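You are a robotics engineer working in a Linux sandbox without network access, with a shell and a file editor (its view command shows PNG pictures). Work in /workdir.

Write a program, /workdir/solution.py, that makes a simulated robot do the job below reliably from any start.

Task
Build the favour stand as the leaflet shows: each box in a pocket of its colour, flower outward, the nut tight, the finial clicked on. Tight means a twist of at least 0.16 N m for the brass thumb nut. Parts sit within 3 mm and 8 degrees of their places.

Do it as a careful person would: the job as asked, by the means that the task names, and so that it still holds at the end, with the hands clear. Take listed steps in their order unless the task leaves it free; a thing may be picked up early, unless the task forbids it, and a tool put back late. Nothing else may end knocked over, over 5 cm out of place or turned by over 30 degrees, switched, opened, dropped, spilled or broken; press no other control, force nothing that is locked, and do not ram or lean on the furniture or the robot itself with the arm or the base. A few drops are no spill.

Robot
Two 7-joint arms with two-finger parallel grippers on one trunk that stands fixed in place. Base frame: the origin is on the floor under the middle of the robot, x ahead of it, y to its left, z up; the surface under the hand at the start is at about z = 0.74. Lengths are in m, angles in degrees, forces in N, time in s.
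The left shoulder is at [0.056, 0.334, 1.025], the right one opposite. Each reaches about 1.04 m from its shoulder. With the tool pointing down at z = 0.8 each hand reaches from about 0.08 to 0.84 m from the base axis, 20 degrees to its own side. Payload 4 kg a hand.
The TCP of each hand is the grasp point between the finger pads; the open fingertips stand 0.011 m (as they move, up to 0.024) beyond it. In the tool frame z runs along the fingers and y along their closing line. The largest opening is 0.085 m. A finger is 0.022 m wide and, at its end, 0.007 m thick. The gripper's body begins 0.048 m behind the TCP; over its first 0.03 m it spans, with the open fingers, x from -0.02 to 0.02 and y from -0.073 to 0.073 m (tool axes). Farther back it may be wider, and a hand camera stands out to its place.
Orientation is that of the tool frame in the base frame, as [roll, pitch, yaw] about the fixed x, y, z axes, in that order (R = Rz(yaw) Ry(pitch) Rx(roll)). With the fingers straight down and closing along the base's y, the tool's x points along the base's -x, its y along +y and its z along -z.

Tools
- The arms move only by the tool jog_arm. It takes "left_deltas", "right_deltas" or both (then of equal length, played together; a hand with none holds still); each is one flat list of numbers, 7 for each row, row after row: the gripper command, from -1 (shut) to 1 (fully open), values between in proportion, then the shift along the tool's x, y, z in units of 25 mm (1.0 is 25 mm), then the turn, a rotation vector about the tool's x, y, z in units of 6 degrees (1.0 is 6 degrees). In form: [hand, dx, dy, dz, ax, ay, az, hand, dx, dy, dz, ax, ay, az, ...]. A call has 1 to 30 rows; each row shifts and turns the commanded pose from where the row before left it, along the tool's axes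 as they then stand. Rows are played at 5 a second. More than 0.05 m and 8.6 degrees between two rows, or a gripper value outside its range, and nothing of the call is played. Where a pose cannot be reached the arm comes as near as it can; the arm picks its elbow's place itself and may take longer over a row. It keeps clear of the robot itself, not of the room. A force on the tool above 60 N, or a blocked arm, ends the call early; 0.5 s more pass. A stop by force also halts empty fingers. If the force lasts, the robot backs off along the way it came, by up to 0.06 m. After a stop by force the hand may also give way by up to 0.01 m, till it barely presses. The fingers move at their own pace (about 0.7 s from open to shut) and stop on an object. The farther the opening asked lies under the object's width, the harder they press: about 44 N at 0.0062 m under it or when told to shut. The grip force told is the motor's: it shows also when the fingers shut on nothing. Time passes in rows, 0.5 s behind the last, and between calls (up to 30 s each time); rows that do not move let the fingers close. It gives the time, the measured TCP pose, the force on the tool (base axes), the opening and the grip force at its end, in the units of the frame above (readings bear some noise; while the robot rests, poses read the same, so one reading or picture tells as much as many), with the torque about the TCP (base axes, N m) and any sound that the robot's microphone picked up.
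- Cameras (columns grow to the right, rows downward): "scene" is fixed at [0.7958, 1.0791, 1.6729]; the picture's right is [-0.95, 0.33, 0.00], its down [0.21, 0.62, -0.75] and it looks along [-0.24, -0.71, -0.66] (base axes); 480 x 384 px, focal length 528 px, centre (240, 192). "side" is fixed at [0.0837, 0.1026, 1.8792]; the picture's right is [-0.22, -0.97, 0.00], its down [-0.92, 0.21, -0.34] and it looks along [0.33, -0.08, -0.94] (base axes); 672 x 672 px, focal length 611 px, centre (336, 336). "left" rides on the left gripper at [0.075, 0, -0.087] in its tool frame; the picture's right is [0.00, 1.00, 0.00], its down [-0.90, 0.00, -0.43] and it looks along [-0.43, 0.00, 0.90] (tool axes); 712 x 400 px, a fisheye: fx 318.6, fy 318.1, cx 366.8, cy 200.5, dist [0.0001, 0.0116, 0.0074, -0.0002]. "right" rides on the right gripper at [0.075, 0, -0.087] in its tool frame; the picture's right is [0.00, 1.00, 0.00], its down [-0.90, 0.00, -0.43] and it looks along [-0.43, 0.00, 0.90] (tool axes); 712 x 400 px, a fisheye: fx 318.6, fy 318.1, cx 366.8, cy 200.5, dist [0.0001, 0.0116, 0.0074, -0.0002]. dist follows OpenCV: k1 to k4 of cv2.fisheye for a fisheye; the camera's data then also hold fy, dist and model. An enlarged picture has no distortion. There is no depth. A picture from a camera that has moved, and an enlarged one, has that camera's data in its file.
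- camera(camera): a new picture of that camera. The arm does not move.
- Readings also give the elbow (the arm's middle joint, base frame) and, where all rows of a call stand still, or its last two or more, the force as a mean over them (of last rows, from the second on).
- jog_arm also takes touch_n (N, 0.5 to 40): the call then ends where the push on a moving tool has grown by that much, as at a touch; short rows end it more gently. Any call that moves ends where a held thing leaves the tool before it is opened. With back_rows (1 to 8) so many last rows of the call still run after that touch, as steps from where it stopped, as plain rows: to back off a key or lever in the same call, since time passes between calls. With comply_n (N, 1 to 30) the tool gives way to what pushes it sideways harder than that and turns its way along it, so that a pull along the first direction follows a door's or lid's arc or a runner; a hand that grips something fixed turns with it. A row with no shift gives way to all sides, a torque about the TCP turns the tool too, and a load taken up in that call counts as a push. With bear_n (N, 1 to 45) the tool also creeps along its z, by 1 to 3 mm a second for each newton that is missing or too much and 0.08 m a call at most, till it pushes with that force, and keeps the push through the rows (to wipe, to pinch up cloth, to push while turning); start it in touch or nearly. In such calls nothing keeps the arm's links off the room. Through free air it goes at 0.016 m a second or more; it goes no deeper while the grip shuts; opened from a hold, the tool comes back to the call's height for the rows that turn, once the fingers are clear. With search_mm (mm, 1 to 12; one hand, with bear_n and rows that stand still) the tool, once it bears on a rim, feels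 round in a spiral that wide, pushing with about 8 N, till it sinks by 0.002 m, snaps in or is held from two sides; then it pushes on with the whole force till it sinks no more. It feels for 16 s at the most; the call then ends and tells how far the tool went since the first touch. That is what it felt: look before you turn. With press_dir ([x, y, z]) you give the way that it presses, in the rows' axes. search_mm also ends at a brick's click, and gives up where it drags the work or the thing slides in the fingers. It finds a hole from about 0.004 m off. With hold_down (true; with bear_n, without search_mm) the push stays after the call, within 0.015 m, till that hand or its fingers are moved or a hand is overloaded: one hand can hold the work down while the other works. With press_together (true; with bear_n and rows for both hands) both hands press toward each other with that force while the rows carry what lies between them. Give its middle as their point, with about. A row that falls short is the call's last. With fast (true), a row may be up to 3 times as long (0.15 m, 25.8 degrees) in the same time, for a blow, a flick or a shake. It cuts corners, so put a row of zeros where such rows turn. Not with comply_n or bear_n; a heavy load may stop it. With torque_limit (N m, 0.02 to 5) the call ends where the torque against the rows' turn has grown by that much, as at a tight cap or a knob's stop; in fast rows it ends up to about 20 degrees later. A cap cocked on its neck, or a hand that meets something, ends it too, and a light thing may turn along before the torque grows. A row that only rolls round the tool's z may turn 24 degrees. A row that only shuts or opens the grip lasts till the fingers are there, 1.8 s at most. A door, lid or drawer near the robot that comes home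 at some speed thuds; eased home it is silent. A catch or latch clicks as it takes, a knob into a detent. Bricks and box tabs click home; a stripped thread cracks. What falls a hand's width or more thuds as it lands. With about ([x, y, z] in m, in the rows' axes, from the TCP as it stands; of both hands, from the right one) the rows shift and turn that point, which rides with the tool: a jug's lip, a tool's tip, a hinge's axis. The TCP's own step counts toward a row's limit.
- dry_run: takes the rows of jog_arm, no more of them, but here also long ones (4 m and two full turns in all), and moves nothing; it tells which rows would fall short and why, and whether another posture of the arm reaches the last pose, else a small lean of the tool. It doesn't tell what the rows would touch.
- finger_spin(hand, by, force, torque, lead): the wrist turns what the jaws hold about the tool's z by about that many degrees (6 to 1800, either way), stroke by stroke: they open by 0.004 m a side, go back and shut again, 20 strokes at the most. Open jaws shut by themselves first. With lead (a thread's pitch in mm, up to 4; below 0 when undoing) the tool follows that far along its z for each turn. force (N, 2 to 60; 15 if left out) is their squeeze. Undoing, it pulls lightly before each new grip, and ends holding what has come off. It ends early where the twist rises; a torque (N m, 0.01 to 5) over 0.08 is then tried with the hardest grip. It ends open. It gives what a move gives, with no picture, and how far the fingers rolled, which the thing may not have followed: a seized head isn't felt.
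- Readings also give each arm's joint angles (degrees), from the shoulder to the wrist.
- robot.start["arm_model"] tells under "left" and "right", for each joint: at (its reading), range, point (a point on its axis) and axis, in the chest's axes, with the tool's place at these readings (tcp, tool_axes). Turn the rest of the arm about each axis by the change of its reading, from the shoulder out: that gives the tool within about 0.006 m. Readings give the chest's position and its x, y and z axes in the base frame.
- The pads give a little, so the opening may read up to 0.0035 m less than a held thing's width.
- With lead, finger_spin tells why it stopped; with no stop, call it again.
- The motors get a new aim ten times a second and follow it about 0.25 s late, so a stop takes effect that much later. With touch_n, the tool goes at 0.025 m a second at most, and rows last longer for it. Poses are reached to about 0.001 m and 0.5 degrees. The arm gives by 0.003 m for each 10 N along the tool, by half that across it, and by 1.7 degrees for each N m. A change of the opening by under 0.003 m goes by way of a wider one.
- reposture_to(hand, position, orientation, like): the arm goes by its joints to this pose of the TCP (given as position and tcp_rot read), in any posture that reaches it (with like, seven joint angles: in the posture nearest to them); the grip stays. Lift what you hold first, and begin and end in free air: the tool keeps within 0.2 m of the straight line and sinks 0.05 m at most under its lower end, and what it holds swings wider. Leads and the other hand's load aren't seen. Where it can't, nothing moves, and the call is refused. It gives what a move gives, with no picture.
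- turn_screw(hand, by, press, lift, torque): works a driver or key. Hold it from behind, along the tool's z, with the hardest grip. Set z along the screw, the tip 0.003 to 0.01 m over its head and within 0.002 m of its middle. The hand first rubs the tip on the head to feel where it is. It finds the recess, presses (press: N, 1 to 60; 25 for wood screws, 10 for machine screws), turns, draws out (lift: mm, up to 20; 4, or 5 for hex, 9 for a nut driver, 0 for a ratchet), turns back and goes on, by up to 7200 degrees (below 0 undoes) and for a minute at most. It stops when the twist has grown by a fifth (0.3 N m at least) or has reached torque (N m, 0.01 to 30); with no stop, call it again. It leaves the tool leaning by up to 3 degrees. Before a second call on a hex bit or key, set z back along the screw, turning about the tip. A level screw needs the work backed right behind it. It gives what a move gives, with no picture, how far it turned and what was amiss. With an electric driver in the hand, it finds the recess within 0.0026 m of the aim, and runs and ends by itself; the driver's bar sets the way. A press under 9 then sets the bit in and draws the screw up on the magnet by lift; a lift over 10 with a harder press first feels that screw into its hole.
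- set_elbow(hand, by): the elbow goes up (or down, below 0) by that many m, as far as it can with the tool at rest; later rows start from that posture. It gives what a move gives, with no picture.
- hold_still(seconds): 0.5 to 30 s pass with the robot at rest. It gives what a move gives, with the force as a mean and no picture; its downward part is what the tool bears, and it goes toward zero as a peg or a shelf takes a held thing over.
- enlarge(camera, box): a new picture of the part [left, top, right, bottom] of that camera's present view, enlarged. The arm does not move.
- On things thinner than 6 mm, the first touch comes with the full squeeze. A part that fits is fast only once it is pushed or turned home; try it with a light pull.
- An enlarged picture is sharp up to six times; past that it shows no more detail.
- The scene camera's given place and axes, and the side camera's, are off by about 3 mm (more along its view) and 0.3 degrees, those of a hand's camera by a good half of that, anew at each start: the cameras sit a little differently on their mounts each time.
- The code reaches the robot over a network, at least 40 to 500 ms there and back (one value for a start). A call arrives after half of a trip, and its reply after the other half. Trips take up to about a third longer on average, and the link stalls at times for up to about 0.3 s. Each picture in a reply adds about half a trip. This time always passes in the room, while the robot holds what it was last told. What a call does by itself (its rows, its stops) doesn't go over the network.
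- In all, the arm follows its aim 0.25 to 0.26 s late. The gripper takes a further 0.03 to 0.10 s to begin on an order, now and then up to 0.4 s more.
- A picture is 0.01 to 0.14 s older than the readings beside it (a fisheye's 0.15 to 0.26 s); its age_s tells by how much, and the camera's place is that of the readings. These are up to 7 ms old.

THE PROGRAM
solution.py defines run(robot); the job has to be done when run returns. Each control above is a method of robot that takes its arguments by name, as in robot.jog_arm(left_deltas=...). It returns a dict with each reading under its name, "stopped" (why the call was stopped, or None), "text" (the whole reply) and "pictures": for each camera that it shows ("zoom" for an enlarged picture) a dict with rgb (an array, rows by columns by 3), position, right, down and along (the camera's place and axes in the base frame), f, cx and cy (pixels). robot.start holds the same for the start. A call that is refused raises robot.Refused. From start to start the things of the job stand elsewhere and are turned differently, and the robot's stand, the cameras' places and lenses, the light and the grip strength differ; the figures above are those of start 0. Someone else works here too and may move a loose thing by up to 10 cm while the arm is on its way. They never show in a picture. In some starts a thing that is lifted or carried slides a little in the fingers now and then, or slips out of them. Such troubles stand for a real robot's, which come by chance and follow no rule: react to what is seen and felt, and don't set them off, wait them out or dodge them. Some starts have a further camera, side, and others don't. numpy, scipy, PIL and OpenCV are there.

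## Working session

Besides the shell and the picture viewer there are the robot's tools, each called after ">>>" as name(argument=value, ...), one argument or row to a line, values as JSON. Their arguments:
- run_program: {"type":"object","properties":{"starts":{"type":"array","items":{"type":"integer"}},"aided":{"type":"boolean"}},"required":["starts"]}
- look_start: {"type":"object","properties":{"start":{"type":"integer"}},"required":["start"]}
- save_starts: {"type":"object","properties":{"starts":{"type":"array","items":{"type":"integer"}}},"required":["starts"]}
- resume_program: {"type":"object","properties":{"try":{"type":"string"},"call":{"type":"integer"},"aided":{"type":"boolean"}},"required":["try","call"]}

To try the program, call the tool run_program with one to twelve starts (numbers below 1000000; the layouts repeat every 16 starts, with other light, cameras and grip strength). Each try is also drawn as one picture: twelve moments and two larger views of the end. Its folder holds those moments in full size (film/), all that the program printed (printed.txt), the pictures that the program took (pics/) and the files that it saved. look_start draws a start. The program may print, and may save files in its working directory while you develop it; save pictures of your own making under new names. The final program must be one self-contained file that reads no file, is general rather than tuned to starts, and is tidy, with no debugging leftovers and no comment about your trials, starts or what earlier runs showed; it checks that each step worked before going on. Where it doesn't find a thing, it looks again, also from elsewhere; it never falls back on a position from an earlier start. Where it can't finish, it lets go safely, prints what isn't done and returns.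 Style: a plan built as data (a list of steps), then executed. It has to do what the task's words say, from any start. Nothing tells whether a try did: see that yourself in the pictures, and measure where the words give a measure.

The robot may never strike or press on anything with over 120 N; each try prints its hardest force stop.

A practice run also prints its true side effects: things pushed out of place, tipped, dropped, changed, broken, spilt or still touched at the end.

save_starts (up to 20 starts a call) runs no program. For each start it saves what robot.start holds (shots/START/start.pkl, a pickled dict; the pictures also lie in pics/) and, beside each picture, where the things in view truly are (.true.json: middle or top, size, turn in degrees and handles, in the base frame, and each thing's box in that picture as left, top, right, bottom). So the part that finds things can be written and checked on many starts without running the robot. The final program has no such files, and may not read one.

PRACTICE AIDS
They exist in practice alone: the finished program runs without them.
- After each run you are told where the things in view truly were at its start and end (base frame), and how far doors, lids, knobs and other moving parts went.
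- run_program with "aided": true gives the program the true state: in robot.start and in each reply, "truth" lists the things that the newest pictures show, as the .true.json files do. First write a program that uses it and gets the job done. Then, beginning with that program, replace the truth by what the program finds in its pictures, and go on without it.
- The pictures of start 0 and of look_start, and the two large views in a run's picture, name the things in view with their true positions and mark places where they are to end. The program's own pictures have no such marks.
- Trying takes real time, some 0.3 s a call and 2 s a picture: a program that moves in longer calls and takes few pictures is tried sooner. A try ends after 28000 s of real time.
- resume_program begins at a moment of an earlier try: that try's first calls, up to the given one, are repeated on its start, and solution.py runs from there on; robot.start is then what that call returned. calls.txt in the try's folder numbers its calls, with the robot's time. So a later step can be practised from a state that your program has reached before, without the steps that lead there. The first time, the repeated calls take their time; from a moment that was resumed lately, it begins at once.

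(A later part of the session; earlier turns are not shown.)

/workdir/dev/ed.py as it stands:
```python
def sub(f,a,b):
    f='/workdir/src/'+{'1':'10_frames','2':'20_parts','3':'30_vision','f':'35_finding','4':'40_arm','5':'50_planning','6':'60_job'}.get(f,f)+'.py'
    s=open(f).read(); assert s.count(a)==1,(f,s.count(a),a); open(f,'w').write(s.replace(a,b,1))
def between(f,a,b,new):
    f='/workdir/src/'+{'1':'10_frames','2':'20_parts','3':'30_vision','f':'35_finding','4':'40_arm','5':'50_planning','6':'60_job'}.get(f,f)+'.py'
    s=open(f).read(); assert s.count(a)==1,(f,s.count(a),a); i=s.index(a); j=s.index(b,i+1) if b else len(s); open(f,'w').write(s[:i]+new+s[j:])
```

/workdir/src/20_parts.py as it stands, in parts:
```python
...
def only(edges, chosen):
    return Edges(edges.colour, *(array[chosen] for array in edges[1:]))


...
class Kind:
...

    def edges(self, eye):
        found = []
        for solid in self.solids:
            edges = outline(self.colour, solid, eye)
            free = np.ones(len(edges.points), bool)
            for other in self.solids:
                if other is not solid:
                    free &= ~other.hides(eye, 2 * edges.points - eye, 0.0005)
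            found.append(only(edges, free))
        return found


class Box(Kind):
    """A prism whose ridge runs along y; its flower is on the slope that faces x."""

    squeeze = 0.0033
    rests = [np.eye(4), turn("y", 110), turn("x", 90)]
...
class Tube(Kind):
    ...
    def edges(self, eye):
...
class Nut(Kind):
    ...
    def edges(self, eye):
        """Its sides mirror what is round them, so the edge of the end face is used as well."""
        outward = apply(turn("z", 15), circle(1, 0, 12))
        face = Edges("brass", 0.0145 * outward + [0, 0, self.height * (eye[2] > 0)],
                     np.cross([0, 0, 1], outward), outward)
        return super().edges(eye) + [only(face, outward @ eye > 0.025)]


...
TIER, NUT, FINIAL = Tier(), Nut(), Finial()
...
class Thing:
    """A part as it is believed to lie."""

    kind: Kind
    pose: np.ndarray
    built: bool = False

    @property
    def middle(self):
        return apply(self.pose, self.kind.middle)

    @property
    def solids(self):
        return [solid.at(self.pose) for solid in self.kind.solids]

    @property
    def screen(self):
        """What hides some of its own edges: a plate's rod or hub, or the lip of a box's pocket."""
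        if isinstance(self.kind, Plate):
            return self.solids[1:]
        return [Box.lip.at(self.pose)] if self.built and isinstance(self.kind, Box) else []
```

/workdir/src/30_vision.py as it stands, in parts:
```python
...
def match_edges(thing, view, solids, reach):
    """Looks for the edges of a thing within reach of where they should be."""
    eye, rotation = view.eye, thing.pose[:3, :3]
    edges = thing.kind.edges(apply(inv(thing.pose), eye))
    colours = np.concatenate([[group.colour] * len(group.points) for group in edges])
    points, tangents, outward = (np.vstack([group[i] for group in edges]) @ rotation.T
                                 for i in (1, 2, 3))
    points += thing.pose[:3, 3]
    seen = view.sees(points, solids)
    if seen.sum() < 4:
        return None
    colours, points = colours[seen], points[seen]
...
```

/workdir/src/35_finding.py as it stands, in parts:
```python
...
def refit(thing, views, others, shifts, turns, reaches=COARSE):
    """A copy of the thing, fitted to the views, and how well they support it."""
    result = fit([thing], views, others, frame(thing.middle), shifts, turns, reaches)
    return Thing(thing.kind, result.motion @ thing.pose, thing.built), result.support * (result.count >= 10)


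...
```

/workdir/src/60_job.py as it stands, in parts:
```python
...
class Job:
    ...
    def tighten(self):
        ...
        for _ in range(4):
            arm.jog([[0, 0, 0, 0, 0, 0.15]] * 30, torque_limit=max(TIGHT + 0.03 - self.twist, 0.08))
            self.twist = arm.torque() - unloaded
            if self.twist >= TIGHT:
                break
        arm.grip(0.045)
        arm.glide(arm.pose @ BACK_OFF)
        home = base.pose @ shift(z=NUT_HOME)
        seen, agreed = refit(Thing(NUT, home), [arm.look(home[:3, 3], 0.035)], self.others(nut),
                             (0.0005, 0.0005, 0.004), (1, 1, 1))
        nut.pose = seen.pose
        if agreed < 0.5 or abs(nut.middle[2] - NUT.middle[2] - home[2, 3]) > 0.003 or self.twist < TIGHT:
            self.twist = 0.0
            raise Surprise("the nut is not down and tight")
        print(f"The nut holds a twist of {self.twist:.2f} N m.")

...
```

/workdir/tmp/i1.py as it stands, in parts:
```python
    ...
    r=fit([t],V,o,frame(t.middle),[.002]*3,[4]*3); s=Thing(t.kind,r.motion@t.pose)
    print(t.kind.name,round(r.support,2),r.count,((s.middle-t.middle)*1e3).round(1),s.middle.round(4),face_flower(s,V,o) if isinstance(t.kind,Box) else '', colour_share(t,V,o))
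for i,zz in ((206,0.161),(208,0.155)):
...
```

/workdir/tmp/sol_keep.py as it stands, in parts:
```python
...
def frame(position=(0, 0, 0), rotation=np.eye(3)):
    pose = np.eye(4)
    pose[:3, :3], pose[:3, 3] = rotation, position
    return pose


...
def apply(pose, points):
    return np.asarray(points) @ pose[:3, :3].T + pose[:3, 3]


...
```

```bash
cd /workdir && cat dev/build.sh dev/hooks.py dev/plantest.py dev/data.py dev/lg; cat tmp/n6.py
```

```text
#!/bin/bash
# build.sh [dev [extra.py]]
cd /workdir; cat src/[0-9]*.py > solution.py
if [ "$1" = dev ]; then cat dev/hooks.py >> solution.py; [ -n "$2" ] && cat $2 >> solution.py; fi
python -c "import ast;ast.parse(open('solution.py').read())" && wc -l solution.py


# ======================= DEV HOOKS (practice only) =======================
import pickle as _pk, time as _time, traceback as _tb, sys as _sys
_LOG = open('log.txt', 'w'); _N = [0]; _JOB = [None]
np.set_printoptions(precision=4, suppress=True, linewidth=200)
def log(*a):
    t = _JOB[0].link.readings['t'] if _JOB[0] else 0
    print(f'{t:.0f}', *a, file=_LOG, flush=True)
_print = print
def print(*a, **k):
    _print(*a, **k)
    if 'file' not in k: log('PRINT', *a)
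def _r(x, n=1): return np.round(np.asarray(x, float), n).tolist()
def _state():
    j = _JOB[0]
    return dict(things=[(t.kind.name, t.pose.copy(), t.built) for t in j.things], board=j.board, room=[s.corners for s in j.room], twist=j.twist,
                arms={a.name: dict(mount=a.camera.mount, white=a.camera.white, hold=a.hold, opening=a.opening, parked=a.parked,
                                   load=j.things.index(a.load) if a.load in j.things else None) for a in j.arms})
_call = Link.call; _CALLS = [0]
def _call2(self, control, **kw):
    try: r = _call(self, control, **kw)
    except self.robot.Refused as e:
        log('REFUSED', control, e); raise
    _CALLS[0] += 1
    if control not in ('camera', 'enlarge'):
        h = kw.get('hand') or ('left' if 'left_deltas' in kw else 'right')
        if control == 'hold_still': h = next((a.name for a in _JOB[0].arms if not a.parked), h)
        ex = {k: v for k, v in kw.items() if k in ('touch_n', 'bear_n', 'search_mm', 'torque_limit')}
        more = {k: v for k, v in r.items() if not k.startswith(('left', 'right', 'chest', 'stopped in')) and k not in ('t', 'text', 'pictures', 'truth', 'arm_model', 'stopped')}
        err = _r((np.array(r[h + '_position']) - kw['position']) * 1e3) if 'position' in kw else ''
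        dq = int(abs(np.array(r[h + '_joint angles']) - kw['like']).max()) if 'like' in kw else ''
        log('   .', _CALLS[0], control[:4], h[0], len(kw.get(h + '_deltas', [])) // 7 or '', ex or '', r[h + '_position'], err, dq, [int(q) for q in r[h + '_joint angles']], 'F', r[h + '_contact_force'], 'Tz', r[h + '_ft_torque'][2], 'w', r[h + '_gripper_width'], r[h + '_gripper_force'], (r['stopped'] or '')[:90], more or '')
    self.last_reply = r
    return r
Link.call = _call2
_view = Arm.view
def _view2(self, picture):
    v = _view(self, picture); v.id = _N[0]
    tag = [f.name for f in _tb.extract_stack() if f.name in vars(Job)][-2:]
    z = dict(picture, hand=self.name, tcp=self.pose, tag='/'.join(tag), width=self.width, call=_CALLS[0],
             truth=getattr(self.link, 'last_reply', self.link.readings).get('truth'), state=_state() if _JOB[0] else None)
    _pk.dump(z, open(f'z{_N[0]:03d}.pkl', 'wb')); _N[0] += 1
    log('   pic', v.id, z['tag'])
    return v
Arm.view = _view2
_init = Job.__init__
def _init2(self, robot):
    _pk.dump({k: v for k, v in robot.start.items()}, open('start.pkl', 'wb')); _init(self, robot); _JOB[0] = self
Job.__init__ = _init2
def _desc(t): return f'{t.kind.name}{_r(t.middle, 4)}t{angle(t.pose[:3, 2], [0, 0, 1]):.1f}y{np.degrees(np.arctan2(t.pose[1, 1], t.pose[0, 1])):.0f}'
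_fit = fit; _QUIET = [0]
def fit(things, views, others, axes, shifts, turns, reaches=COARSE):
    r = _fit(things, views, others, axes, shifts, turns, reaches)
    if not _QUIET[0]:
        d = inv(axes) @ r.motion @ axes
        log('   fit', things[0].kind.name, len(things), [v.id for v in views], 'd', _r(d[:3, 3] * 1e3, 2), _r(rotation_between(np.eye(4), d)), 'sup', round(r.support, 2), r.count)
    return r
_fh = find_in_hand
def find_in_hand(thing, tool, view, others):
    _QUIET[0] = 1; r = _fh(thing, tool, view, others); _QUIET[0] = 0
    pads = tool @ shift(z=0.012); m = inv(pads) @ r[0].pose @ inv(thing.pose) @ pads
    log('   hand', thing.kind.name, view.id, _r(m[:3, 3] * 1e3), _r(rotation_between(np.eye(4), m)), 'sup', round(r[1], 2)); return r
_fp = find_parts
def find_parts(*a):
    _QUIET[0] = 1; t0 = _time.process_time(); r = _fp(*a); _QUIET[0] = 0
    log('FOUND', len(r), f'cpu {_time.process_time() - t0:.1f}', ' '.join(_desc(t) for t in r)); return r
def _wrap(name, show=lambda self, a, r: ''):
    f = getattr(Job, name)
    def g(self, *a):
        t0 = _time.process_time(); r = f(self, *a); log(name.upper(), f'cpu {_time.process_time() - t0:.1f}', show(self, a, r)); return r
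    setattr(Job, name, g)
_wrap('choose', lambda s, a, r: f'{r[0].arm.name} {_desc(r[0].thing)} grasp {[id(g) for g in r[0].thing.kind.grasps+r[0].thing.kind.rough_grasps].index(id(r[0].grasp))} cost {r[0].cost:.1f} open {r[0].opening} -> {_r(r[1][:3, 3], 3)} {r[2]}')
_wrap('pick_up', lambda s, a, r: f'{r} {_desc(a[0].thing)}')
_wrap('seat_load', lambda s, a, r: f'{r}')
_wrap('lower', lambda s, a, r: f'{r} err {_r((a[0].load.pose - a[2])[:3, 3] * 1e3, 2)}')
_wrap('confirm', lambda s, a, r: f'{_desc(a[1])} misfit {_r(min(misfit(a[1], s.built(a[2].parent)[0].pose @ x) for x in a[2].seats) * np.array([1e3, 1]))}')
_wrap('set_aside')
_run = run
def run(robot):
    try: _run(robot)
    except Exception:
        log('CRASH', _tb.format_exc()); _print('CRASH', _tb.format_exc()[-400:])
    if _JOB[0]: log('END', ' '.join(_desc(t) for t in _JOB[0].things))
exec(open('/workdir/dev/mock.py').read())
import traceback
np.set_printoptions(precision=3,suppress=True)
def fit(things,*a,**k): return Fit(np.eye(4),1.0,100)
def face_flower(*a): return True
def settle(t,a,*r): return t,a
def colour_share(*a): return 1
VERB='-v' in sys.argv
def setup(n):
    m=Mock(n); j=Job(m); m.job=j; m.part={}
    D=pickle.load(open(f'/workdir/tmp/layout{n}.pkl','rb'))
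    for arm in sorted(j.arms, key=lambda arm: -abs(arm.pose[1, 3])): j.park(arm)
    j.board=D['board']; j.room=furniture(j.board)+[leaflet_solid(D['leaf'])]
    j.things=[Thing(KINDS[k],p,b) for k,p,b in D['things']]; j.up_to_date=True
    return m,j
_pu=Job.pick_up; _lg=Job.let_go; _ch=Job.choose; _grip=Arm.grip
def pu(s,pick):
    s.link.robot.next=pick; return _pu(s,pick)
def grip(a,opening):
    m=a.link.robot; p=getattr(m,'next',None)
    if p and p.arm is a and opening<p.grasp.width: m.part[a.name]=p.grasp.width; m.next=None
    elif opening>m.part.get(a.name,0): m.part[a.name]=0
    _grip(a,opening)
def ch(s,seating):
    t0=time.process_time(); r=_ch(s,seating); p=r[0]; k=p.thing.kind
    s.notes.append(f"{k.name.split()[-1 if 'box' not in k.name else 0][:3]}{p.arm.name[0].upper()}{[id(g) for g in k.grasps+k.rough_grasps].index(id(p.grasp))}:{p.cost:.0f}{'' if r[2] else '>RELAY'}"+(f'({time.process_time()-t0:.0f}s)' if time.process_time()-t0>6 else ''))
    if VERB: print(s.notes[-1],p.thing.middle,r[1][:3,3],flush=True)
    return r
Job.pick_up=pu; Arm.grip=grip; Job.choose=ch
_jog=Mock.jog_arm
def jog(s,**k):
    h='left' if 'left_deltas' in k else 'right'; a=s.arm(h); out=_jog(s,**k)
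    return out
Mock.jog_arm=jog
_conf=Job.confirm
if __name__=='__main__':
  for n in [int(a) for a in sys.argv[1:] if a[0]!='-']:
    t0=time.process_time(); m,j=setup(n); j.notes=[]
    try:
        if '-s' in sys.argv: print('views',len(j.sweep((0,0))),len(j.sweep((0.05,0.07))),len(j.sweep((-0.06,-0.07))),[len(j.circle_stand(a,(260,180,100))) for a in j.arms],m.t); continue
        for step in PLAN[1:]: step.action(j,*step.arguments)
    except Exception as e:
        j.notes.append('FAIL '+repr(e)+('' if isinstance(e,(Surprise,Unfinished)) and not VERB else traceback.format_exc()[-900:]))
    print(n,f'sim {m.t:.0f} cpu {time.process_time()-t0:.0f} calls {m.calls}',' '.join(j.notes),flush=True)
import sys,pickle,glob,time,json; sys.path.insert(0,'/workdir/dev')
from vz import *
for f in sorted(glob.glob('/workdir/src/[1-6]*.py')): exec(compile(open(f).read(),f,'exec'))
KINDS={k.name:k for k in KIT}
def zload(d,i): return pickle.load(open(f'/workdir/runs/{d}/z{i:03d}.pkl','rb'))
def mkview(z,cams=None,i=0):
    h=z['hand']
    if cams is None:
        c=Camera(); c.mount=z['state']['arms'][h]['mount']; c.white=z['state']['arms'][h]['white']
    else: c=cams[h]
    v=View(z,c,[s.at(z['tcp']) for s in fingers(z['width']+0.005*bool(z['state'] and z['state']['arms'][h]['load'] is not None))]); v.tag=z['tag']; v.hand=h; v.id=i; return v
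def state_things(z): return [Thing(KINDS[n],p,b) for n,p,b in z['state']['things']]
def load(d,cams=None,ids=None):
    cams=cams or {'left':Camera(),'right':Camera()}; V=[]; T={}
    for f in sorted(glob.glob(f'/workdir/runs/{d}/z*.pkl')):
        i=int(f[-7:-4])
        if ids is not None and i not in ids: continue
        z=pickle.load(open(f,'rb'))
        V.append(mkview(z,cams,i))
        for t in z.get('truth') or []: T[(t['name'],tuple(np.round(t['centre'],2)))]=t
    return V,list(T.values()),cams
def truth(layout):
    T={}
    for f in glob.glob(f'/workdir/shots/{layout}/pics/*.true.json')+glob.glob(f'/workdir/shots/{layout+16}/pics/*.true.json'):
        j=json.load(open(f))
        for t in (j if isinstance(j,list) else j['things']):
            if not any(o['name']==t['name'] and norm(np.subtract(o['centre'],t['centre']))<0.01 for o in T.values()): T[len(T)]=t
    return list(T.values())
def survey_dir(n): return sorted(glob.glob(f'/workdir/runs/01[234]_start{n}'))[-1].split('/')[-1]
def prepared(n):
    """views of the first sweep, calibrated, with base and board"""
    V,T,cams=load(survey_dir(n),ids=range(18)); wide=[v for v in V if 'circle' not in v.tag][:12]; close=[v for v in V if 'circle' in v.tag]
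    for h in cams: balance_white([v for v in wide if v.hand==h])
    board=find_board(wide); base=find_plate(BASE,wide,[],[BOARD_TOP]); base.built=True
    calibrate(base,wide+close)
    return wide,close,board,base,truth(n)
def kind_of(name):
    return next(k for k in KIT if all(w in name for w in k.name.split()))
def draw(v,things,im=None,col=(0,255,0),scale=1):
    im=cv2.resize(v.picture['rgb'],None,fx=scale,fy=scale,interpolation=cv2.INTER_CUBIC) if im is None else im
    for t in things:
        for e in t.kind.edges(apply(inv(t.pose),v.eye)):
            for p in (v.project(apply(t.pose,e.points))+0.5)*scale-0.5 if len(e.points) else []:
                if abs(p).max()<9999: cv2.circle(im,tuple((p*16).astype(int)),14,col,-1,cv2.LINE_AA,4)
        if isinstance(t.kind,Box):
            p=(v.project(apply(t.pose@Box.flower,[0,0,0.002]))+0.5)*scale
            if abs(p).max()<9999: cv2.circle(im,tuple(p.astype(int)),2,(255,0,0),-1)
    return im
def compare(things,T,quiet=False):
    out=[]; used=set()
    for t in T:
        k=kind_of(t['name']); c=np.array(t['centre'])
        m=min([x for x in things if x.kind is k],key=lambda x:norm(x.middle-c),default=None)
        if m is None or norm(m.middle-c)>0.02: out.append(f'MISS {k.name} {c}'); continue
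        used.add(id(m)); tilt=angle(m.pose[:3,2],[0,0,1]); e=(m.middle-c)*1e3; s=''
        if not isinstance(k,(Box,Plate)): tilt=min(tilt,180-tilt)
        if isinstance(k,Box): dy=(np.degrees(np.arctan2(m.pose[1,1],m.pose[0,1]))-t['yaw']+180)%360-180
        elif isinstance(k,Plate): dy=(np.degrees(np.arctan2(m.pose[1,0],m.pose[0,0]))-t['yaw']+45)%90-45
        else: dy=0
        lim=6 if t['tilt'] else 2.5
        if norm(e)>lim or abs(dy)>(8 if t['tilt'] else 4) or abs(tilt-t['tilt'])>4: out.append(f"{k.name}{c[:2]} e{e.round(1)} dyaw{dy:.0f} tilt{tilt:.0f}/{t['tilt']}")
    for x in things:
        if id(x) not in used: out.append(f"{x.kind.name} {x.middle.round(4)} t{angle(x.pose[:3,2],[0,0,1]):.0f}")
    return out
def quick(n):
    P=pickle.load(open('/workdir/tmp/prep.pkl','rb'))[n]; cams={}
    for h,(m,w) in P['cams'].items(): cams[h]=Camera(); cams[h].mount=m; cams[h].white=w
    V,T,_=load(survey_dir(n),cams,ids=range(12))
    return V,P['board'],Thing(BASE,P['base'],True),truth(n)
def drawm(v,t,solids=(),reach=0.001,im=None):
    im=v.picture['rgb'].copy() if im is None else im
    m=match_edges(t,v,list(solids),reach)
    if m:
        ok=(abs(m.offsets)<np.hypot(1.2*m.pixel,0.0007))*ramp(m.contrast,0.15,0.45)
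        for p,q,o in zip(v.project(m.points),v.project(m.points+m.normals*m.offsets[:,None]),ok):
            col=(int(255*(1-o)),int(255*o),0)
            cv2.line(im,tuple(p.round().astype(int)),tuple(q.round().astype(int)),(0,0,255),1); cv2.circle(im,tuple(p.round().astype(int)),2,col,-1)
    return im
#!/bin/bash
# lg RUN from to [v]: log lines between sim times; v = with calls
awk -v a=${2:-0} -v b=${3:-99999} '$1+0>=a && $1+0<=b' /workdir/runs/$1/log.txt | if [ -n "$4" ]; then grep -v ' pic '; else grep -vE '^[0-9]+ +(\.|pic) '; fi | sed -E 's/cpu [0-9.]+ //; s/, /,/g; s/ +/ /g' | cut -c1-${W:-170}
from data import *
import glob
rng=np.random.default_rng(0)
kinds=eval(sys.argv[1]); dirs=sys.argv[2:]
for d in dirs:
    for f in sorted(glob.glob(f'runs/{d}/z*.pkl')):
        z=pickle.load(open(f,'rb'))
        if not z['state'] or 'seat_load' not in z['tag']: continue
        T=state_things(z); ld=z['state']['arms'][z['hand']]['load']
        if ld is None or not isinstance(T[ld].kind,kinds): continue
        if (z.get('model')=='fisheye')!=isinstance(T[ld].kind,Box): continue
        v=mkview(z); t=T[ld]; pads=z['tcp']@shift(z=0.012); out=[]; t0=time.time()
        ref,s=find_in_hand(t,z['tcp'],mkview(z),[o for o in T if o is not t]); dt=time.time()-t0
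        for k in range(6):
            x,zz,p=rng.uniform(-1,1,3)*[0.009,0.009,22]
            g,s2=find_in_hand(Thing(t.kind,pads@shift(x,0,zz)@turn('y',p)@inv(pads)@ref.pose),z['tcp'],mkview(z),[o for o in T if o is not t])
            out.append(f"{norm((g.pose-ref.pose)[:2,3])*1e3:.1f}/{(g.pose-ref.pose)[2,3]*1e3:.1f}/{angle(g.pose[:3,2],ref.pose[:3,2]):.0f}/{s2:.2f}")
        print(d[-2:],f[-7:-4],t.kind.name[:6],f"d{norm(ref.middle-t.middle)*1e3:.1f} t{angle(ref.pose[:3,2],[0,0,1]):.1f} s{s:.2f} {dt:.1f}s :",' '.join(out))
```

```bash
cd /workdir && sed -i "s/, colour_share(t,V,o))/, '' if isinstance(t.kind,Plate) else colour_share(t,V,o))/" tmp/i1.py && dev/py tmp/i1.py; ls runs/*/z*.pkl | wc -l; df -h /workdir | tail -1
```

```text
0.7852893003882782 1353 [ 0.4139 -0.0613  0.7489  1.    ] [ 0.4144 -0.0614  0.7489]
upper tier 1.0 76 [-0.4  0.8  0.6] [ 0.4142 -0.0598  0.8514]  
nut 0.74 193 [ 0.3 -0.4  0.5] [ 0.4136 -0.0613  0.9107]  0.8149301
blue box 0.94 86 [ 0.1  0.9 -0.6] [ 0.5163 -0.0614  0.7856] True 0.9922531
blue box 1.0 74 [ 0.3  1.  -1.1] [0.414  0.0425 0.7849] True 0.9649959
blue box 0.96 53 [ 1.   0.6 -0.7] [ 0.3104 -0.0606  0.7851] True 0.9784768
blue box 1.0 62 [ 0.8 -1.  -0.6] [ 0.4141 -0.1653  0.7852] True 0.9320638
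mint box 0.93 43 [ 1.6  1.1 -0.1] [0.3415 0.0134 0.7856] True 0.9688748
mint box 0.97 70 [-0.3 -0.5 -1.5] [0.4862 0.0116 0.7841] True 0.9725107
mint box 1.0 65 [ 1.1  1.3 -0.9] [ 0.4875 -0.133   0.7852] True 0.95150083
mint box 0.97 32 [0.5 1.2 0.3] [ 0.3403 -0.1328  0.7854] True 0.9405467
pink box 0.96 110 [-1.   0.1 -0.4] [ 0.4118 -0.0056  0.8659] True 0.9544949
pink box 0.98 75 [-1.2  0.3 -1.4] [ 0.4691 -0.0586  0.8655] True 0.9540381
pink box 0.99 89 [ 0.3 -0.7 -1. ] [ 0.3578 -0.0632  0.8654] True 0.9911953
pink box 0.92 113 [-1.1 -0.2 -0.2] [ 0.416  -0.1155  0.8665] True 0.9638757
finial 0.81 160 [-0.2  0.2 -1.7] [ 0.414  -0.0603  0.9357]  1.0
long pillar 0.0 0 [0. 0. 0.] [ 0.4139 -0.0609  0.8002]  None
short collar 0.74 113 [-0.8 -1.6 -0.5] [ 0.4138 -0.0615  0.8826]  0.51914924
206 -0.003 [  1.7   0.4 163.9] 0.77
206 0 [  1.8   0.4 164. ] 0.76
206 0.003 [  1.8   0.4 163.9] 0.76
206 0.006 [  2.1   0.3 163.7] 0.78
208 -0.003 [ -0.6   0.2 156.7] 0.82
208 0 [ -0.5   0.4 156.5] 0.79
208 0.003 [ -0.5   0.3 156.7] 0.8
208 0.006 [ -0.5   0.3 156.8] 0.8
204 0.79 110 [ 0.4135 -0.0609  0.7488]
207 0.81 135 [ 0.4137 -0.061   0.7488]
223 0.56 107 [ 0.4151 -0.0618  0.7489]
946
/dev/vda        252G  3.1G   79G   4% /
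```

```bash
cd /workdir && dev/py tmp/n6.py Nut 015_start0 015_start1 015_start3 016_start0 017_start1 2>&1 | head -30
```

```text
t0 077 nut d2.3 t1.6 s0.92 0.0s : 1.3/-0.3/24/0.78 0.5/0.6/2/0.90 0.0/0.0/0/0.92 3.3/1.6/41/0.81 0.6/0.7/2/0.90 0.0/-0.0/0/0.91
t0 079 nut d1.0 t7.2 s0.92 0.0s : 0.1/-0.1/1/0.91 0.4/0.7/1/0.89 0.4/0.7/2/0.89 0.3/0.4/1/0.89 2.9/-3.7/19/0.82 0.2/0.3/1/0.89
t0 081 nut d0.5 t6.6 s0.93 0.0s : 0.3/0.5/1/0.89 0.3/0.5/1/0.89 0.3/0.5/2/0.87 0.3/0.5/1/0.89 0.3/0.5/1/0.87 0.3/0.5/1/0.89
t1 063 nut d0.9 t5.1 s0.93 0.0s : 0.1/-0.0/0/0.93 3.0/-3.0/23/0.83 0.1/0.1/0/0.94 0.1/-0.0/0/0.92 0.1/-0.0/0/0.94 0.1/-0.1/0/0.93
t3 065 nut d1.9 t5.4 s0.90 0.0s : 1.0/1.8/18/0.71 2.1/2.4/5/0.93 2.1/2.4/5/0.94 2.0/2.4/5/0.94 1.9/2.2/5/0.93 1.7/2.0/4/0.93
t3 067 nut d2.2 t2.4 s0.88 0.0s : 1.1/1.0/25/0.86 1.2/1.9/4/0.89 1.0/1.5/3/0.88 1.6/-1.0/12/0.80 0.6/0.9/1/0.87 1.8/2.9/5/0.92
t3 069 nut d1.8 t1.9 s0.88 0.0s : 0.4/0.6/1/0.86 1.3/0.5/23/0.89 0.4/0.6/1/0.87 1.4/2.2/4/0.89 1.4/2.3/4/0.90 0.5/0.8/1/0.87
t1 205 nut d1.6 t3.5 s0.92 0.4s : 3.0/1.2/37/0.91 0.1/-0.1/1/0.87 1.7/-0.3/25/0.88 0.1/0.1/1/0.92 0.9/1.2/3/0.93 2.3/-1.7/19/0.83
```

```bash
cd /workdir && cat > tmp/ed1.py <<'EOF'
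from ed import *
sub('2','''            found.append(only(edges, free))
        return found

''','''            found.append(only(edges, free))
        return found

    def inner_edges(self, eye):
        """Further edges that help to make it out once it is built in."""
        return []

''')
sub('2','''    def edges(self, eye):
        """Its sides mirror what is round them, so the edge of the end face is used as well."""''','''    def inner_edges(self, eye):
        """Its sides mirror what is round them, but its end face stands out."""''')
sub('2','''        return super().edges(eye) + [only(face, outward @ eye > 0.025)]''','''        return [only(face, outward @ eye > 0.025)]''')
sub('2','''    @property
    def screen(self):''','''    def edges(self, eye):
        """Its edges as seen from the eye, in its own frame."""
        eye = apply(inv(self.pose), eye)
        return self.kind.edges(eye) + (self.kind.inner_edges(eye) if self.built else [])

    @property
    def screen(self):''')
sub('3','edges = thing.kind.edges(apply(inv(thing.pose), eye))','edges = thing.edges(eye)')
sub('6','refit(Thing(NUT, home), [arm','refit(Thing(NUT, home, built=True), [arm')
sub('6','home[2, 3]) > 0.003 or self.twist','home[2, 3]) > 0.004 or self.twist')
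EOF
dev/py tmp/ed1.py && dev/py tmp/n6.py Nut 015_start0 015_start1 015_start3 017_start1 2>&1 | head -30; cat dev/mock.py | head -70
```

```text
t0 077 nut d2.5 t0.6 s0.94 0.0s : 0.1/0.2/1/0.96 0.1/0.1/0/0.94 0.0/0.0/0/0.94 0.2/-0.2/1/0.95 0.1/0.2/0/0.93 0.2/-0.2/1/0.95
t0 079 nut d1.0 t7.1 s0.95 0.0s : 0.1/-0.1/1/0.94 0.0/0.1/0/0.94 0.2/0.3/1/0.94 0.0/0.1/0/0.94 0.1/-0.1/1/0.95 0.0/0.0/0/0.95
t0 081 nut d0.5 t6.8 s0.95 0.0s : 0.1/0.2/0/0.95 0.1/0.1/0/0.95 0.1/0.2/0/0.94 0.0/0.1/0/0.94 0.1/0.1/0/0.94 0.1/-0.1/1/0.95
t1 063 nut d0.8 t5.3 s0.98 0.0s : 0.1/-0.1/0/0.97 0.1/-0.1/1/0.99 0.1/-0.1/0/0.99 0.1/-0.1/0/0.97 0.1/-0.2/1/0.99 0.1/-0.1/0/0.97
t3 065 nut d2.6 t2.5 s0.93 0.0s : 0.7/-0.8/2/0.93 1.3/1.6/3/0.97 0.2/-0.1/1/0.93 1.3/1.5/3/0.96 1.1/1.3/2/0.96 1.2/1.4/2/0.96
t3 067 nut d1.5 t4.1 s0.92 0.0s : 0.5/0.8/1/0.92 0.5/0.8/1/0.92 1.1/1.6/3/0.91 0.8/1.2/2/0.93 0.2/0.3/1/0.92 1.5/2.4/4/0.95
t3 069 nut d0.7 t5.0 s0.93 0.0s : 0.3/0.5/1/0.92 0.4/0.5/1/0.91 0.5/-0.7/2/0.92 0.0/0.0/0/0.93 0.6/-0.8/2/0.94 0.2/0.2/1/0.92
t1 205 nut d1.6 t2.6 s0.94 0.0s : 1.0/-1.0/3/0.67 0.0/0.0/0/0.94 0.3/-0.3/1/0.93 0.0/0.0/0/0.94 0.0/-0.0/0/0.94 0.2/-0.3/1/0.93
"""Kinematic stand-in for the robot, to test planning without pictures."""
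exec(open('/workdir/dev/data.py').read())
class Refused(Exception): pass
class Mock:
    Refused=Refused
    def __init__(s,n): s.start=pickle.load(open(f'/workdir/shots/{n}/start.pkl','rb')); s.t=0; s.calls=0
    def set(s,a,q,P=None):
        Ps,E=a.forward([q]); P=Ps[0] if P is None else P; h=a.name; s.calls+=1
        return {h+'_position':P[:3,3].tolist(),h+'_tcp_rot':Rotation.from_matrix(P[:3,:3]).as_euler('xyz',degrees=True).tolist(),h+'_joint angles':list(q),h+'_elbow':E[0],'stopped':None,'t':s.t,'heard':'snap'}
    def arm(s,h): return next(a for a in s.job.arms if a.name==h)
    def reposture_to(s,hand,position,orientation,like):
        a=s.arm(hand); s.t+=1+abs(np.array(like)-a.joints).max()/20
        P=frame(position,Rotation.from_euler('xyz',orientation,degrees=True).as_matrix()); e=norm(a.forward([like])[0][0][:3,3]-position)
        if e>0.002: print('   !! exact ik error',e,np.round(like))
        return s.set(a,np.array(like),P)
    def jog_arm(s,**k):
        h='left' if 'left_deltas' in k else 'right'; a=s.arm(h); P=a.pose; q=a.joints; rows=np.reshape(k[h+'_deltas'],(-1,7))
        assert len(rows)<=30
        for r in rows:
            assert norm(r[1:4])<=2 and (norm(r[4:])<=1.43 or (norm(r[1:6])==0 and abs(r[6])<=4)),r
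            P=P@twist([*r[1:4]*0.025,*np.radians(r[4:]*6)])
            if r[1:].any(): q=a.exact(q,P)
        e=norm(a.forward([q])[0][0][:3,3]-P[:3,3])
        if e>0.002: print('   !! jog out of reach',e,np.round(q))
        s.t+=0.9+0.2*len(rows); out=s.set(a,q,P); w=(rows[-1,0]+1)*0.0425; g=getattr(s,'part',{}).get(h,0)
        out[h+'_gripper_width']=max(w,g); out[h+'_gripper_force']=10*(g>w); return out
    def finger_spin(s,**k): s.t+=170; return {'stopped':'x'}
    def hold_still(s,**k): return {h+'_ft_torque':[0,0,.3*(s.arm(h).opening==0)] for h in ('left','right')}
    def camera(s,camera): return {'pictures':s.start['pictures']}
    def enlarge(s,camera,box): return {'pictures':{'zoom':s.start['pictures'][camera]}}
```

```bash
cd /workdir && (dev/py dev/plantest.py 0 1 2 3 4 5 6 7 > tmp/pt_a.txt 2>&1 & dev/py dev/plantest.py 8 9 10 11 12 13 14 15 > tmp/pt_b.txt 2>&1; wait); cat tmp/pt_a.txt tmp/pt_b.txt | cut -c1-600
```

```text
0 sim 349 cpu 15 calls 158 bluL12:2 bluL11:1 bluL1:3 bluL11:6 minR11:3 minL13:2 minL1:2 minL20:5 pilR0:2 tieR0:1 colR0:3 nutR0:6 FAIL KeyError('stopped')Traceback (most recent call last):
  File "/workdir/dev/plantest.py", line 41, in <module>
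    for step in PLAN[1:]: step.action(j,*step.arguments)
                          ~~~~~~~~~~~^^^^^^^^^^^^^^^^^^^
  File "/workdir/src/60_job.py", line 511, in tighten
    unloaded = arm.torque()
  File "/workdir/src/40_arm.py", line 196, in torque
    return np.mean([self.act("hold_still", self.aim, seconds=0.5)[f"{self.name}_ft_torque"][2] for _ in range(2)])
                    ~~~~~~~~^^^^^^^^^^^^^^^^^^^^^^^^^^^^^^^^^^^^^
  File "/workdir/src/40_arm.py", line 148, in act
    arrived = aim is not None and not reply["stopped"] and norm((aim - self.pose)[:3, 3]) < 0.003
                                      ~~~~~^^^^^^^^^^^
KeyError: 'stopped'

1 sim 361 cpu 16 calls 163 bluL11:3 bluL11:6 bluL12:4 bluL10:10 minL11:1 minL1:3 minR1:3 minL20:4 pilR0:2 tieR3:1 colR0:5 nutR0:6 FAIL KeyError('stopped')Traceback (most recent call last):
  File "/workdir/dev/plantest.py", line 41, in <module>
    for step in PLAN[1:]: step.action(j,*step.arguments)
                          ~~~~~~~~~~~^^^^^^^^^^^^^^^^^^^
  File "/workdir/src/60_job.py", line 511, in tighten
    unloaded = arm.torque()
  File "/workdir/src/40_arm.py", line 196, in torque
    return np.mean([self.act("hold_still", self.aim, seconds=0.5)[f"{self.name}_ft_torque"][2] for _ in range(2)])
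                    ~~~~~~~~^^^^^^^^^^^^^^^^^^^^^^^^^^^^^^^^^^^^^
  File "/workdir/src/40_arm.py", line 148, in act
    arrived = aim is not None and not reply["stopped"] and norm((aim - self.pose)[:3, 3]) < 0.003
                                      ~~~~~^^^^^^^^^^^
KeyError: 'stopped'

2 sim 352 cpu 16 calls 161 bluL11:1 bluL13:2 bluL11:3 bluL11:2 minL11:3 minL11:4 minL11:10 minL8:9 pilL0:3 tieL2:2 colL0:2 nutR0:10 FAIL KeyError('stopped')Traceback (most recent call last):
  File "/workdir/dev/plantest.py", line 41, in <module>
    for step in PLAN[1:]: step.action(j,*step.arguments)
                          ~~~~~~~~~~~^^^^^^^^^^^^^^^^^^^
  File "/workdir/src/60_job.py", line 511, in tighten
    unloaded = arm.torque()
  File "/workdir/src/40_arm.py", line 196, in torque
    return np.mean([self.act("hold_still", self.aim, seconds=0.5)[f"{self.name}_ft_torque"][2] for _ in range(2)])
                    ~~~~~~~~^^^^^^^^^^^^^^^^^^^^^^^^^^^^^^^^^^^^^
  File "/workdir/src/40_arm.py", line 148, in act
    arrived = aim is not None and not reply["stopped"] and norm((aim - self.pose)[:3, 3]) < 0.003
                                      ~~~~~^^^^^^^^^^^
KeyError: 'stopped'

3 sim 358 cpu 18 calls 160 bluL13:2 bluL11:1 bluL11:3 bluL11:1 minR11:2 minL13:2 minL1:2 minL11:6 pilR0:3 tieR4:1 colR0:2 nutR0:6 FAIL KeyError('stopped')Traceback (most recent call last):
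  File "/workdir/dev/plantest.py", line 41, in <module>
    for step in PLAN[1:]: step.action(j,*step.arguments)
                          ~~~~~~~~~~~^^^^^^^^^^^^^^^^^^^
  File "/workdir/src/60_job.py", line 511, in tighten
    unloaded = arm.torque()
  File "/workdir/src/40_arm.py", line 196, in torque
    return np.mean([self.act("hold_still", self.aim, seconds=0.5)[f"{self.name}_ft_torque"][2] for _ in range(2)])
                    ~~~~~~~~^^^^^^^^^^^^^^^^^^^^^^^^^^^^^^^^^^^^^
  File "/workdir/src/40_arm.py", line 148, in act
    arrived = aim is not None and not reply["stopped"] and norm((aim - self.pose)[:3, 3]) < 0.003
                                      ~~~~~^^^^^^^^^^^
KeyError: 'stopped'

4 sim 357 cpu 17 calls 163 bluL11:1 bluL11:2 bluL1:5 bluR12:8 minL11:1 minL13:3 minL13:2 minL16:3 pilR0:2 tieR0:1 colR0:2 nutR0:6 FAIL KeyError('stopped')Traceback (most recent call last):
  File "/workdir/dev/plantest.py", line 41, in <module>
    for step in PLAN[1:]: step.action(j,*step.arguments)
                          ~~~~~~~~~~~^^^^^^^^^^^^^^^^^^^
  File "/workdir/src/60_job.py", line 511, in tighten
    unloaded = arm.torque()
  File "/workdir/src/40_arm.py", line 196, in torque
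    return np.mean([self.act("hold_still", self.aim, seconds=0.5)[f"{self.name}_ft_torque"][2] for _ in range(2)])
                    ~~~~~~~~^^^^^^^^^^^^^^^^^^^^^^^^^^^^^^^^^^^^^
  File "/workdir/src/40_arm.py", line 148, in act
    arrived = aim is not None and not reply["stopped"] and norm((aim - self.pose)[:3, 3]) < 0.003
                                      ~~~~~^^^^^^^^^^^
KeyError: 'stopped'

5 sim 211 cpu 8 calls 89 bluL12:2 bluL12:3 bluL11:1 bluL11:4 minL18:4 minL1:2 minL1:2 FAIL Surprise('no way was found to bring the mint box to its place')
6 sim 416 cpu 14 calls 181 bluL12:2 bluL11:1 bluL1:2 bluL31:14>RELAY bluL11:2 minL12:2 minL11:2 minL1:2 minL28:23>RELAY minL11:2 pilR1:12 tieR0:1 colR0:1 nutR1:10 FAIL KeyError('stopped')Traceback (most recent call last):
  File "/workdir/dev/plantest.py", line 41, in <module>
    for step in PLAN[1:]: step.action(j,*step.arguments)
                          ~~~~~~~~~~~^^^^^^^^^^^^^^^^^^^
  File "/workdir/src/60_job.py", line 511, in tighten
    unloaded = arm.torque()
  File "/workdir/src/40_arm.py", line 196, in torque
    return np.mean([self.act("hold_still", self.aim, seconds=0.5)[f"{self.name}_ft_torque"][2] for _ in range(2)])
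                    ~~~~~~~~^^^^^^^^^^^^^^^^^^^^^^^^^^^^^^^^^^^^^
  File "/workdir/src/40_arm.py", line 148, in act
    arrived = aim is not None and not reply["stopped"] and norm((aim - self.pose)[:3, 3]) < 0.003
                                      ~~~~~^^^^^^^^^^^
KeyError: 'stopped'

7 sim 362 cpu 16 calls 161 bluR11:2 bluL11:1 bluL1:4 bluL11:2 minR11:2 minL13:2 minL1:2 minL1:2 pilL0:3 tieL5:2 colR1:10 nutR0:6 FAIL KeyError('stopped')Traceback (most recent call last):
  File "/workdir/dev/plantest.py", line 41, in <module>
    for step in PLAN[1:]: step.action(j,*step.arguments)
                          ~~~~~~~~~~~^^^^^^^^^^^^^^^^^^^
  File "/workdir/src/60_job.py", line 511, in tighten
    unloaded = arm.torque()
  File "/workdir/src/40_arm.py", line 196, in torque
    return np.mean([self.act("hold_still", self.aim, seconds=0.5)[f"{self.name}_ft_torque"][2] for _ in range(2)])
                    ~~~~~~~~^^^^^^^^^^^^^^^^^^^^^^^^^^^^^^^^^^^^^
  File "/workdir/src/40_arm.py", line 148, in act
    arrived = aim is not None and not reply["stopped"] and norm((aim - self.pose)[:3, 3]) < 0.003
                                      ~~~~~^^^^^^^^^^^
KeyError: 'stopped'

8 sim 387 cpu 15 calls 169 bluR12:11 bluR24:17 bluL1:2 bluL18:4 minR12:3 minR1:3 minL1:2 minL14:2 pilR0:3 tieR5:1 colR0:1 nutR0:12 FAIL KeyError('stopped')Traceback (most recent call last):
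  File "/workdir/dev/plantest.py", line 41, in <module>
    for step in PLAN[1:]: step.action(j,*step.arguments)
                          ~~~~~~~~~~~^^^^^^^^^^^^^^^^^^^
  File "/workdir/src/60_job.py", line 511, in tighten
    unloaded = arm.torque()
  File "/workdir/src/40_arm.py", line 196, in torque
    return np.mean([self.act("hold_still", self.aim, seconds=0.5)[f"{self.name}_ft_torque"][2] for _ in range(2)])
                    ~~~~~~~~^^^^^^^^^^^^^^^^^^^^^^^^^^^^^^^^^^^^^
  File "/workdir/src/40_arm.py", line 148, in act
    arrived = aim is not None and not reply["stopped"] and norm((aim - self.pose)[:3, 3]) < 0.003
                                      ~~~~~^^^^^^^^^^^
KeyError: 'stopped'

9 sim 360 cpu 16 calls 162 bluL11:1 bluL1:3 bluL11:2 bluL1:3 minL11:3 minL1:3 minR1:9 minL12:9 pilR0:2 tieR0:1 colR0:5 nutR0:7 FAIL KeyError('stopped')Traceback (most recent call last):
  File "/workdir/dev/plantest.py", line 41, in <module>
    for step in PLAN[1:]: step.action(j,*step.arguments)
                          ~~~~~~~~~~~^^^^^^^^^^^^^^^^^^^
  File "/workdir/src/60_job.py", line 511, in tighten
    unloaded = arm.torque()
  File "/workdir/src/40_arm.py", line 196, in torque
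    return np.mean([self.act("hold_still", self.aim, seconds=0.5)[f"{self.name}_ft_torque"][2] for _ in range(2)])
                    ~~~~~~~~^^^^^^^^^^^^^^^^^^^^^^^^^^^^^^^^^^^^^
  File "/workdir/src/40_arm.py", line 148, in act
    arrived = aim is not None and not reply["stopped"] and norm((aim - self.pose)[:3, 3]) < 0.003
                                      ~~~~~^^^^^^^^^^^
KeyError: 'stopped'

10 sim 345 cpu 17 calls 163 bluL1:3 bluL11:1 bluL11:1 bluL12:4 minL11:1 minL13:7 minL11:10 minR11:8 pilR1:9 tieR3:1 colR0:6 nutR1:13 FAIL KeyError('stopped')Traceback (most recent call last):
  File "/workdir/dev/plantest.py", line 41, in <module>
    for step in PLAN[1:]: step.action(j,*step.arguments)
                          ~~~~~~~~~~~^^^^^^^^^^^^^^^^^^^
  File "/workdir/src/60_job.py", line 511, in tighten
    unloaded = arm.torque()
  File "/workdir/src/40_arm.py", line 196, in torque
    return np.mean([self.act("hold_still", self.aim, seconds=0.5)[f"{self.name}_ft_torque"][2] for _ in range(2)])
                    ~~~~~~~~^^^^^^^^^^^^^^^^^^^^^^^^^^^^^^^^^^^^^
  File "/workdir/src/40_arm.py", line 148, in act
    arrived = aim is not None and not reply["stopped"] and norm((aim - self.pose)[:3, 3]) < 0.003
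                                      ~~~~~^^^^^^^^^^^
KeyError: 'stopped'

11 sim 395 cpu 16 calls 173 bluR11:1 bluR11:4 bluL11:1 bluL12:2>RELAY bluR11:2 minR1:3 minR11:4 minR20:14 minL13:2 pilR0:2 tieR5:1 colR0:2 nutR0:7 FAIL KeyError('stopped')Traceback (most recent call last):
  File "/workdir/dev/plantest.py", line 41, in <module>
    for step in PLAN[1:]: step.action(j,*step.arguments)
                          ~~~~~~~~~~~^^^^^^^^^^^^^^^^^^^
  File "/workdir/src/60_job.py", line 511, in tighten
    unloaded = arm.torque()
  File "/workdir/src/40_arm.py", line 196, in torque
    return np.mean([self.act("hold_still", self.aim, seconds=0.5)[f"{self.name}_ft_torque"][2] for _ in range(2)])
                    ~~~~~~~~^^^^^^^^^^^^^^^^^^^^^^^^^^^^^^^^^^^^^
  File "/workdir/src/40_arm.py", line 148, in act
    arrived = aim is not None and not reply["stopped"] and norm((aim - self.pose)[:3, 3]) < 0.003
                                      ~~~~~^^^^^^^^^^^
KeyError: 'stopped'

12 sim 365 cpu 17 calls 162 bluR13:3 bluL11:2 bluL16:8 bluL12:7 minL11:2 minL11:2 minL1:3 minL1:5 pilR0:2 tieR1:1 colR0:3 nutR0:6 FAIL KeyError('stopped')Traceback (most recent call last):
  File "/workdir/dev/plantest.py", line 41, in <module>
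    for step in PLAN[1:]: step.action(j,*step.arguments)
                          ~~~~~~~~~~~^^^^^^^^^^^^^^^^^^^
  File "/workdir/src/60_job.py", line 511, in tighten
    unloaded = arm.torque()
  File "/workdir/src/40_arm.py", line 196, in torque
    return np.mean([self.act("hold_still", self.aim, seconds=0.5)[f"{self.name}_ft_torque"][2] for _ in range(2)])
                    ~~~~~~~~^^^^^^^^^^^^^^^^^^^^^^^^^^^^^^^^^^^^^
  File "/workdir/src/40_arm.py", line 148, in act
    arrived = aim is not None and not reply["stopped"] and norm((aim - self.pose)[:3, 3]) < 0.003
                                      ~~~~~^^^^^^^^^^^
KeyError: 'stopped'

13 sim 339 cpu 15 calls 160 bluL11:1 bluL11:1 bluL11:4 bluL1:3 minL11:1 minL1:3 minL13:2 minL18:4 pilR1:9 tieR1:1 colR0:1 nutR0:9 FAIL KeyError('stopped')Traceback (most recent call last):
  File "/workdir/dev/plantest.py", line 41, in <module>
    for step in PLAN[1:]: step.action(j,*step.arguments)
                          ~~~~~~~~~~~^^^^^^^^^^^^^^^^^^^
  File "/workdir/src/60_job.py", line 511, in tighten
    unloaded = arm.torque()
  File "/workdir/src/40_arm.py", line 196, in torque
    return np.mean([self.act("hold_still", self.aim, seconds=0.5)[f"{self.name}_ft_torque"][2] for _ in range(2)])
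                    ~~~~~~~~^^^^^^^^^^^^^^^^^^^^^^^^^^^^^^^^^^^^^
  File "/workdir/src/40_arm.py", line 148, in act
    arrived = aim is not None and not reply["stopped"] and norm((aim - self.pose)[:3, 3]) < 0.003
                                      ~~~~~^^^^^^^^^^^
KeyError: 'stopped'

14 sim 391 cpu 17 calls 162 bluL13:2 bluL11:2 bluR1:3 bluL18:9 minR11:3 minL1:2 minL11:12 minR12:11 pilR0:1 tieR5:1 colR0:2 nutR1:17 FAIL KeyError('stopped')Traceback (most recent call last):
  File "/workdir/dev/plantest.py", line 41, in <module>
    for step in PLAN[1:]: step.action(j,*step.arguments)
                          ~~~~~~~~~~~^^^^^^^^^^^^^^^^^^^
  File "/workdir/src/60_job.py", line 511, in tighten
    unloaded = arm.torque()
  File "/workdir/src/40_arm.py", line 196, in torque
    return np.mean([self.act("hold_still", self.aim, seconds=0.5)[f"{self.name}_ft_torque"][2] for _ in range(2)])
                    ~~~~~~~~^^^^^^^^^^^^^^^^^^^^^^^^^^^^^^^^^^^^^
  File "/workdir/src/40_arm.py", line 148, in act
    arrived = aim is not None and not reply["stopped"] and norm((aim - self.pose)[:3, 3]) < 0.003
                                      ~~~~~^^^^^^^^^^^
KeyError: 'stopped'

15 sim 356 cpu 15 calls 159 bluL11:1 bluL11:4 bluL18:3 bluL11:3 minL11:1 minL11:1 minL11:3 minL1:3 pilR1:11 tieR1:0 colR0:6 nutR0:6 FAIL KeyError('stopped')Traceback (most recent call last):
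  File "/workdir/dev/plantest.py", line 41, in <module>
    for step in PLAN[1:]: step.action(j,*step.arguments)
                          ~~~~~~~~~~~^^^^^^^^^^^^^^^^^^^
  File "/workdir/src/60_job.py", line 511, in tighten
    unloaded = arm.torque()
  File "/workdir/src/40_arm.py", line 196, in torque
    return np.mean([self.act("hold_still", self.aim, seconds=0.5)[f"{self.name}_ft_torque"][2] for _ in range(2)])
                    ~~~~~~~~^^^^^^^^^^^^^^^^^^^^^^^^^^^^^^^^^^^^^
  File "/workdir/src/40_arm.py", line 148, in act
    arrived = aim is not None and not reply["stopped"] and norm((aim - self.pose)[:3, 3]) < 0.003
                                      ~~~~~^^^^^^^^^^^
KeyError: 'stopped'
```

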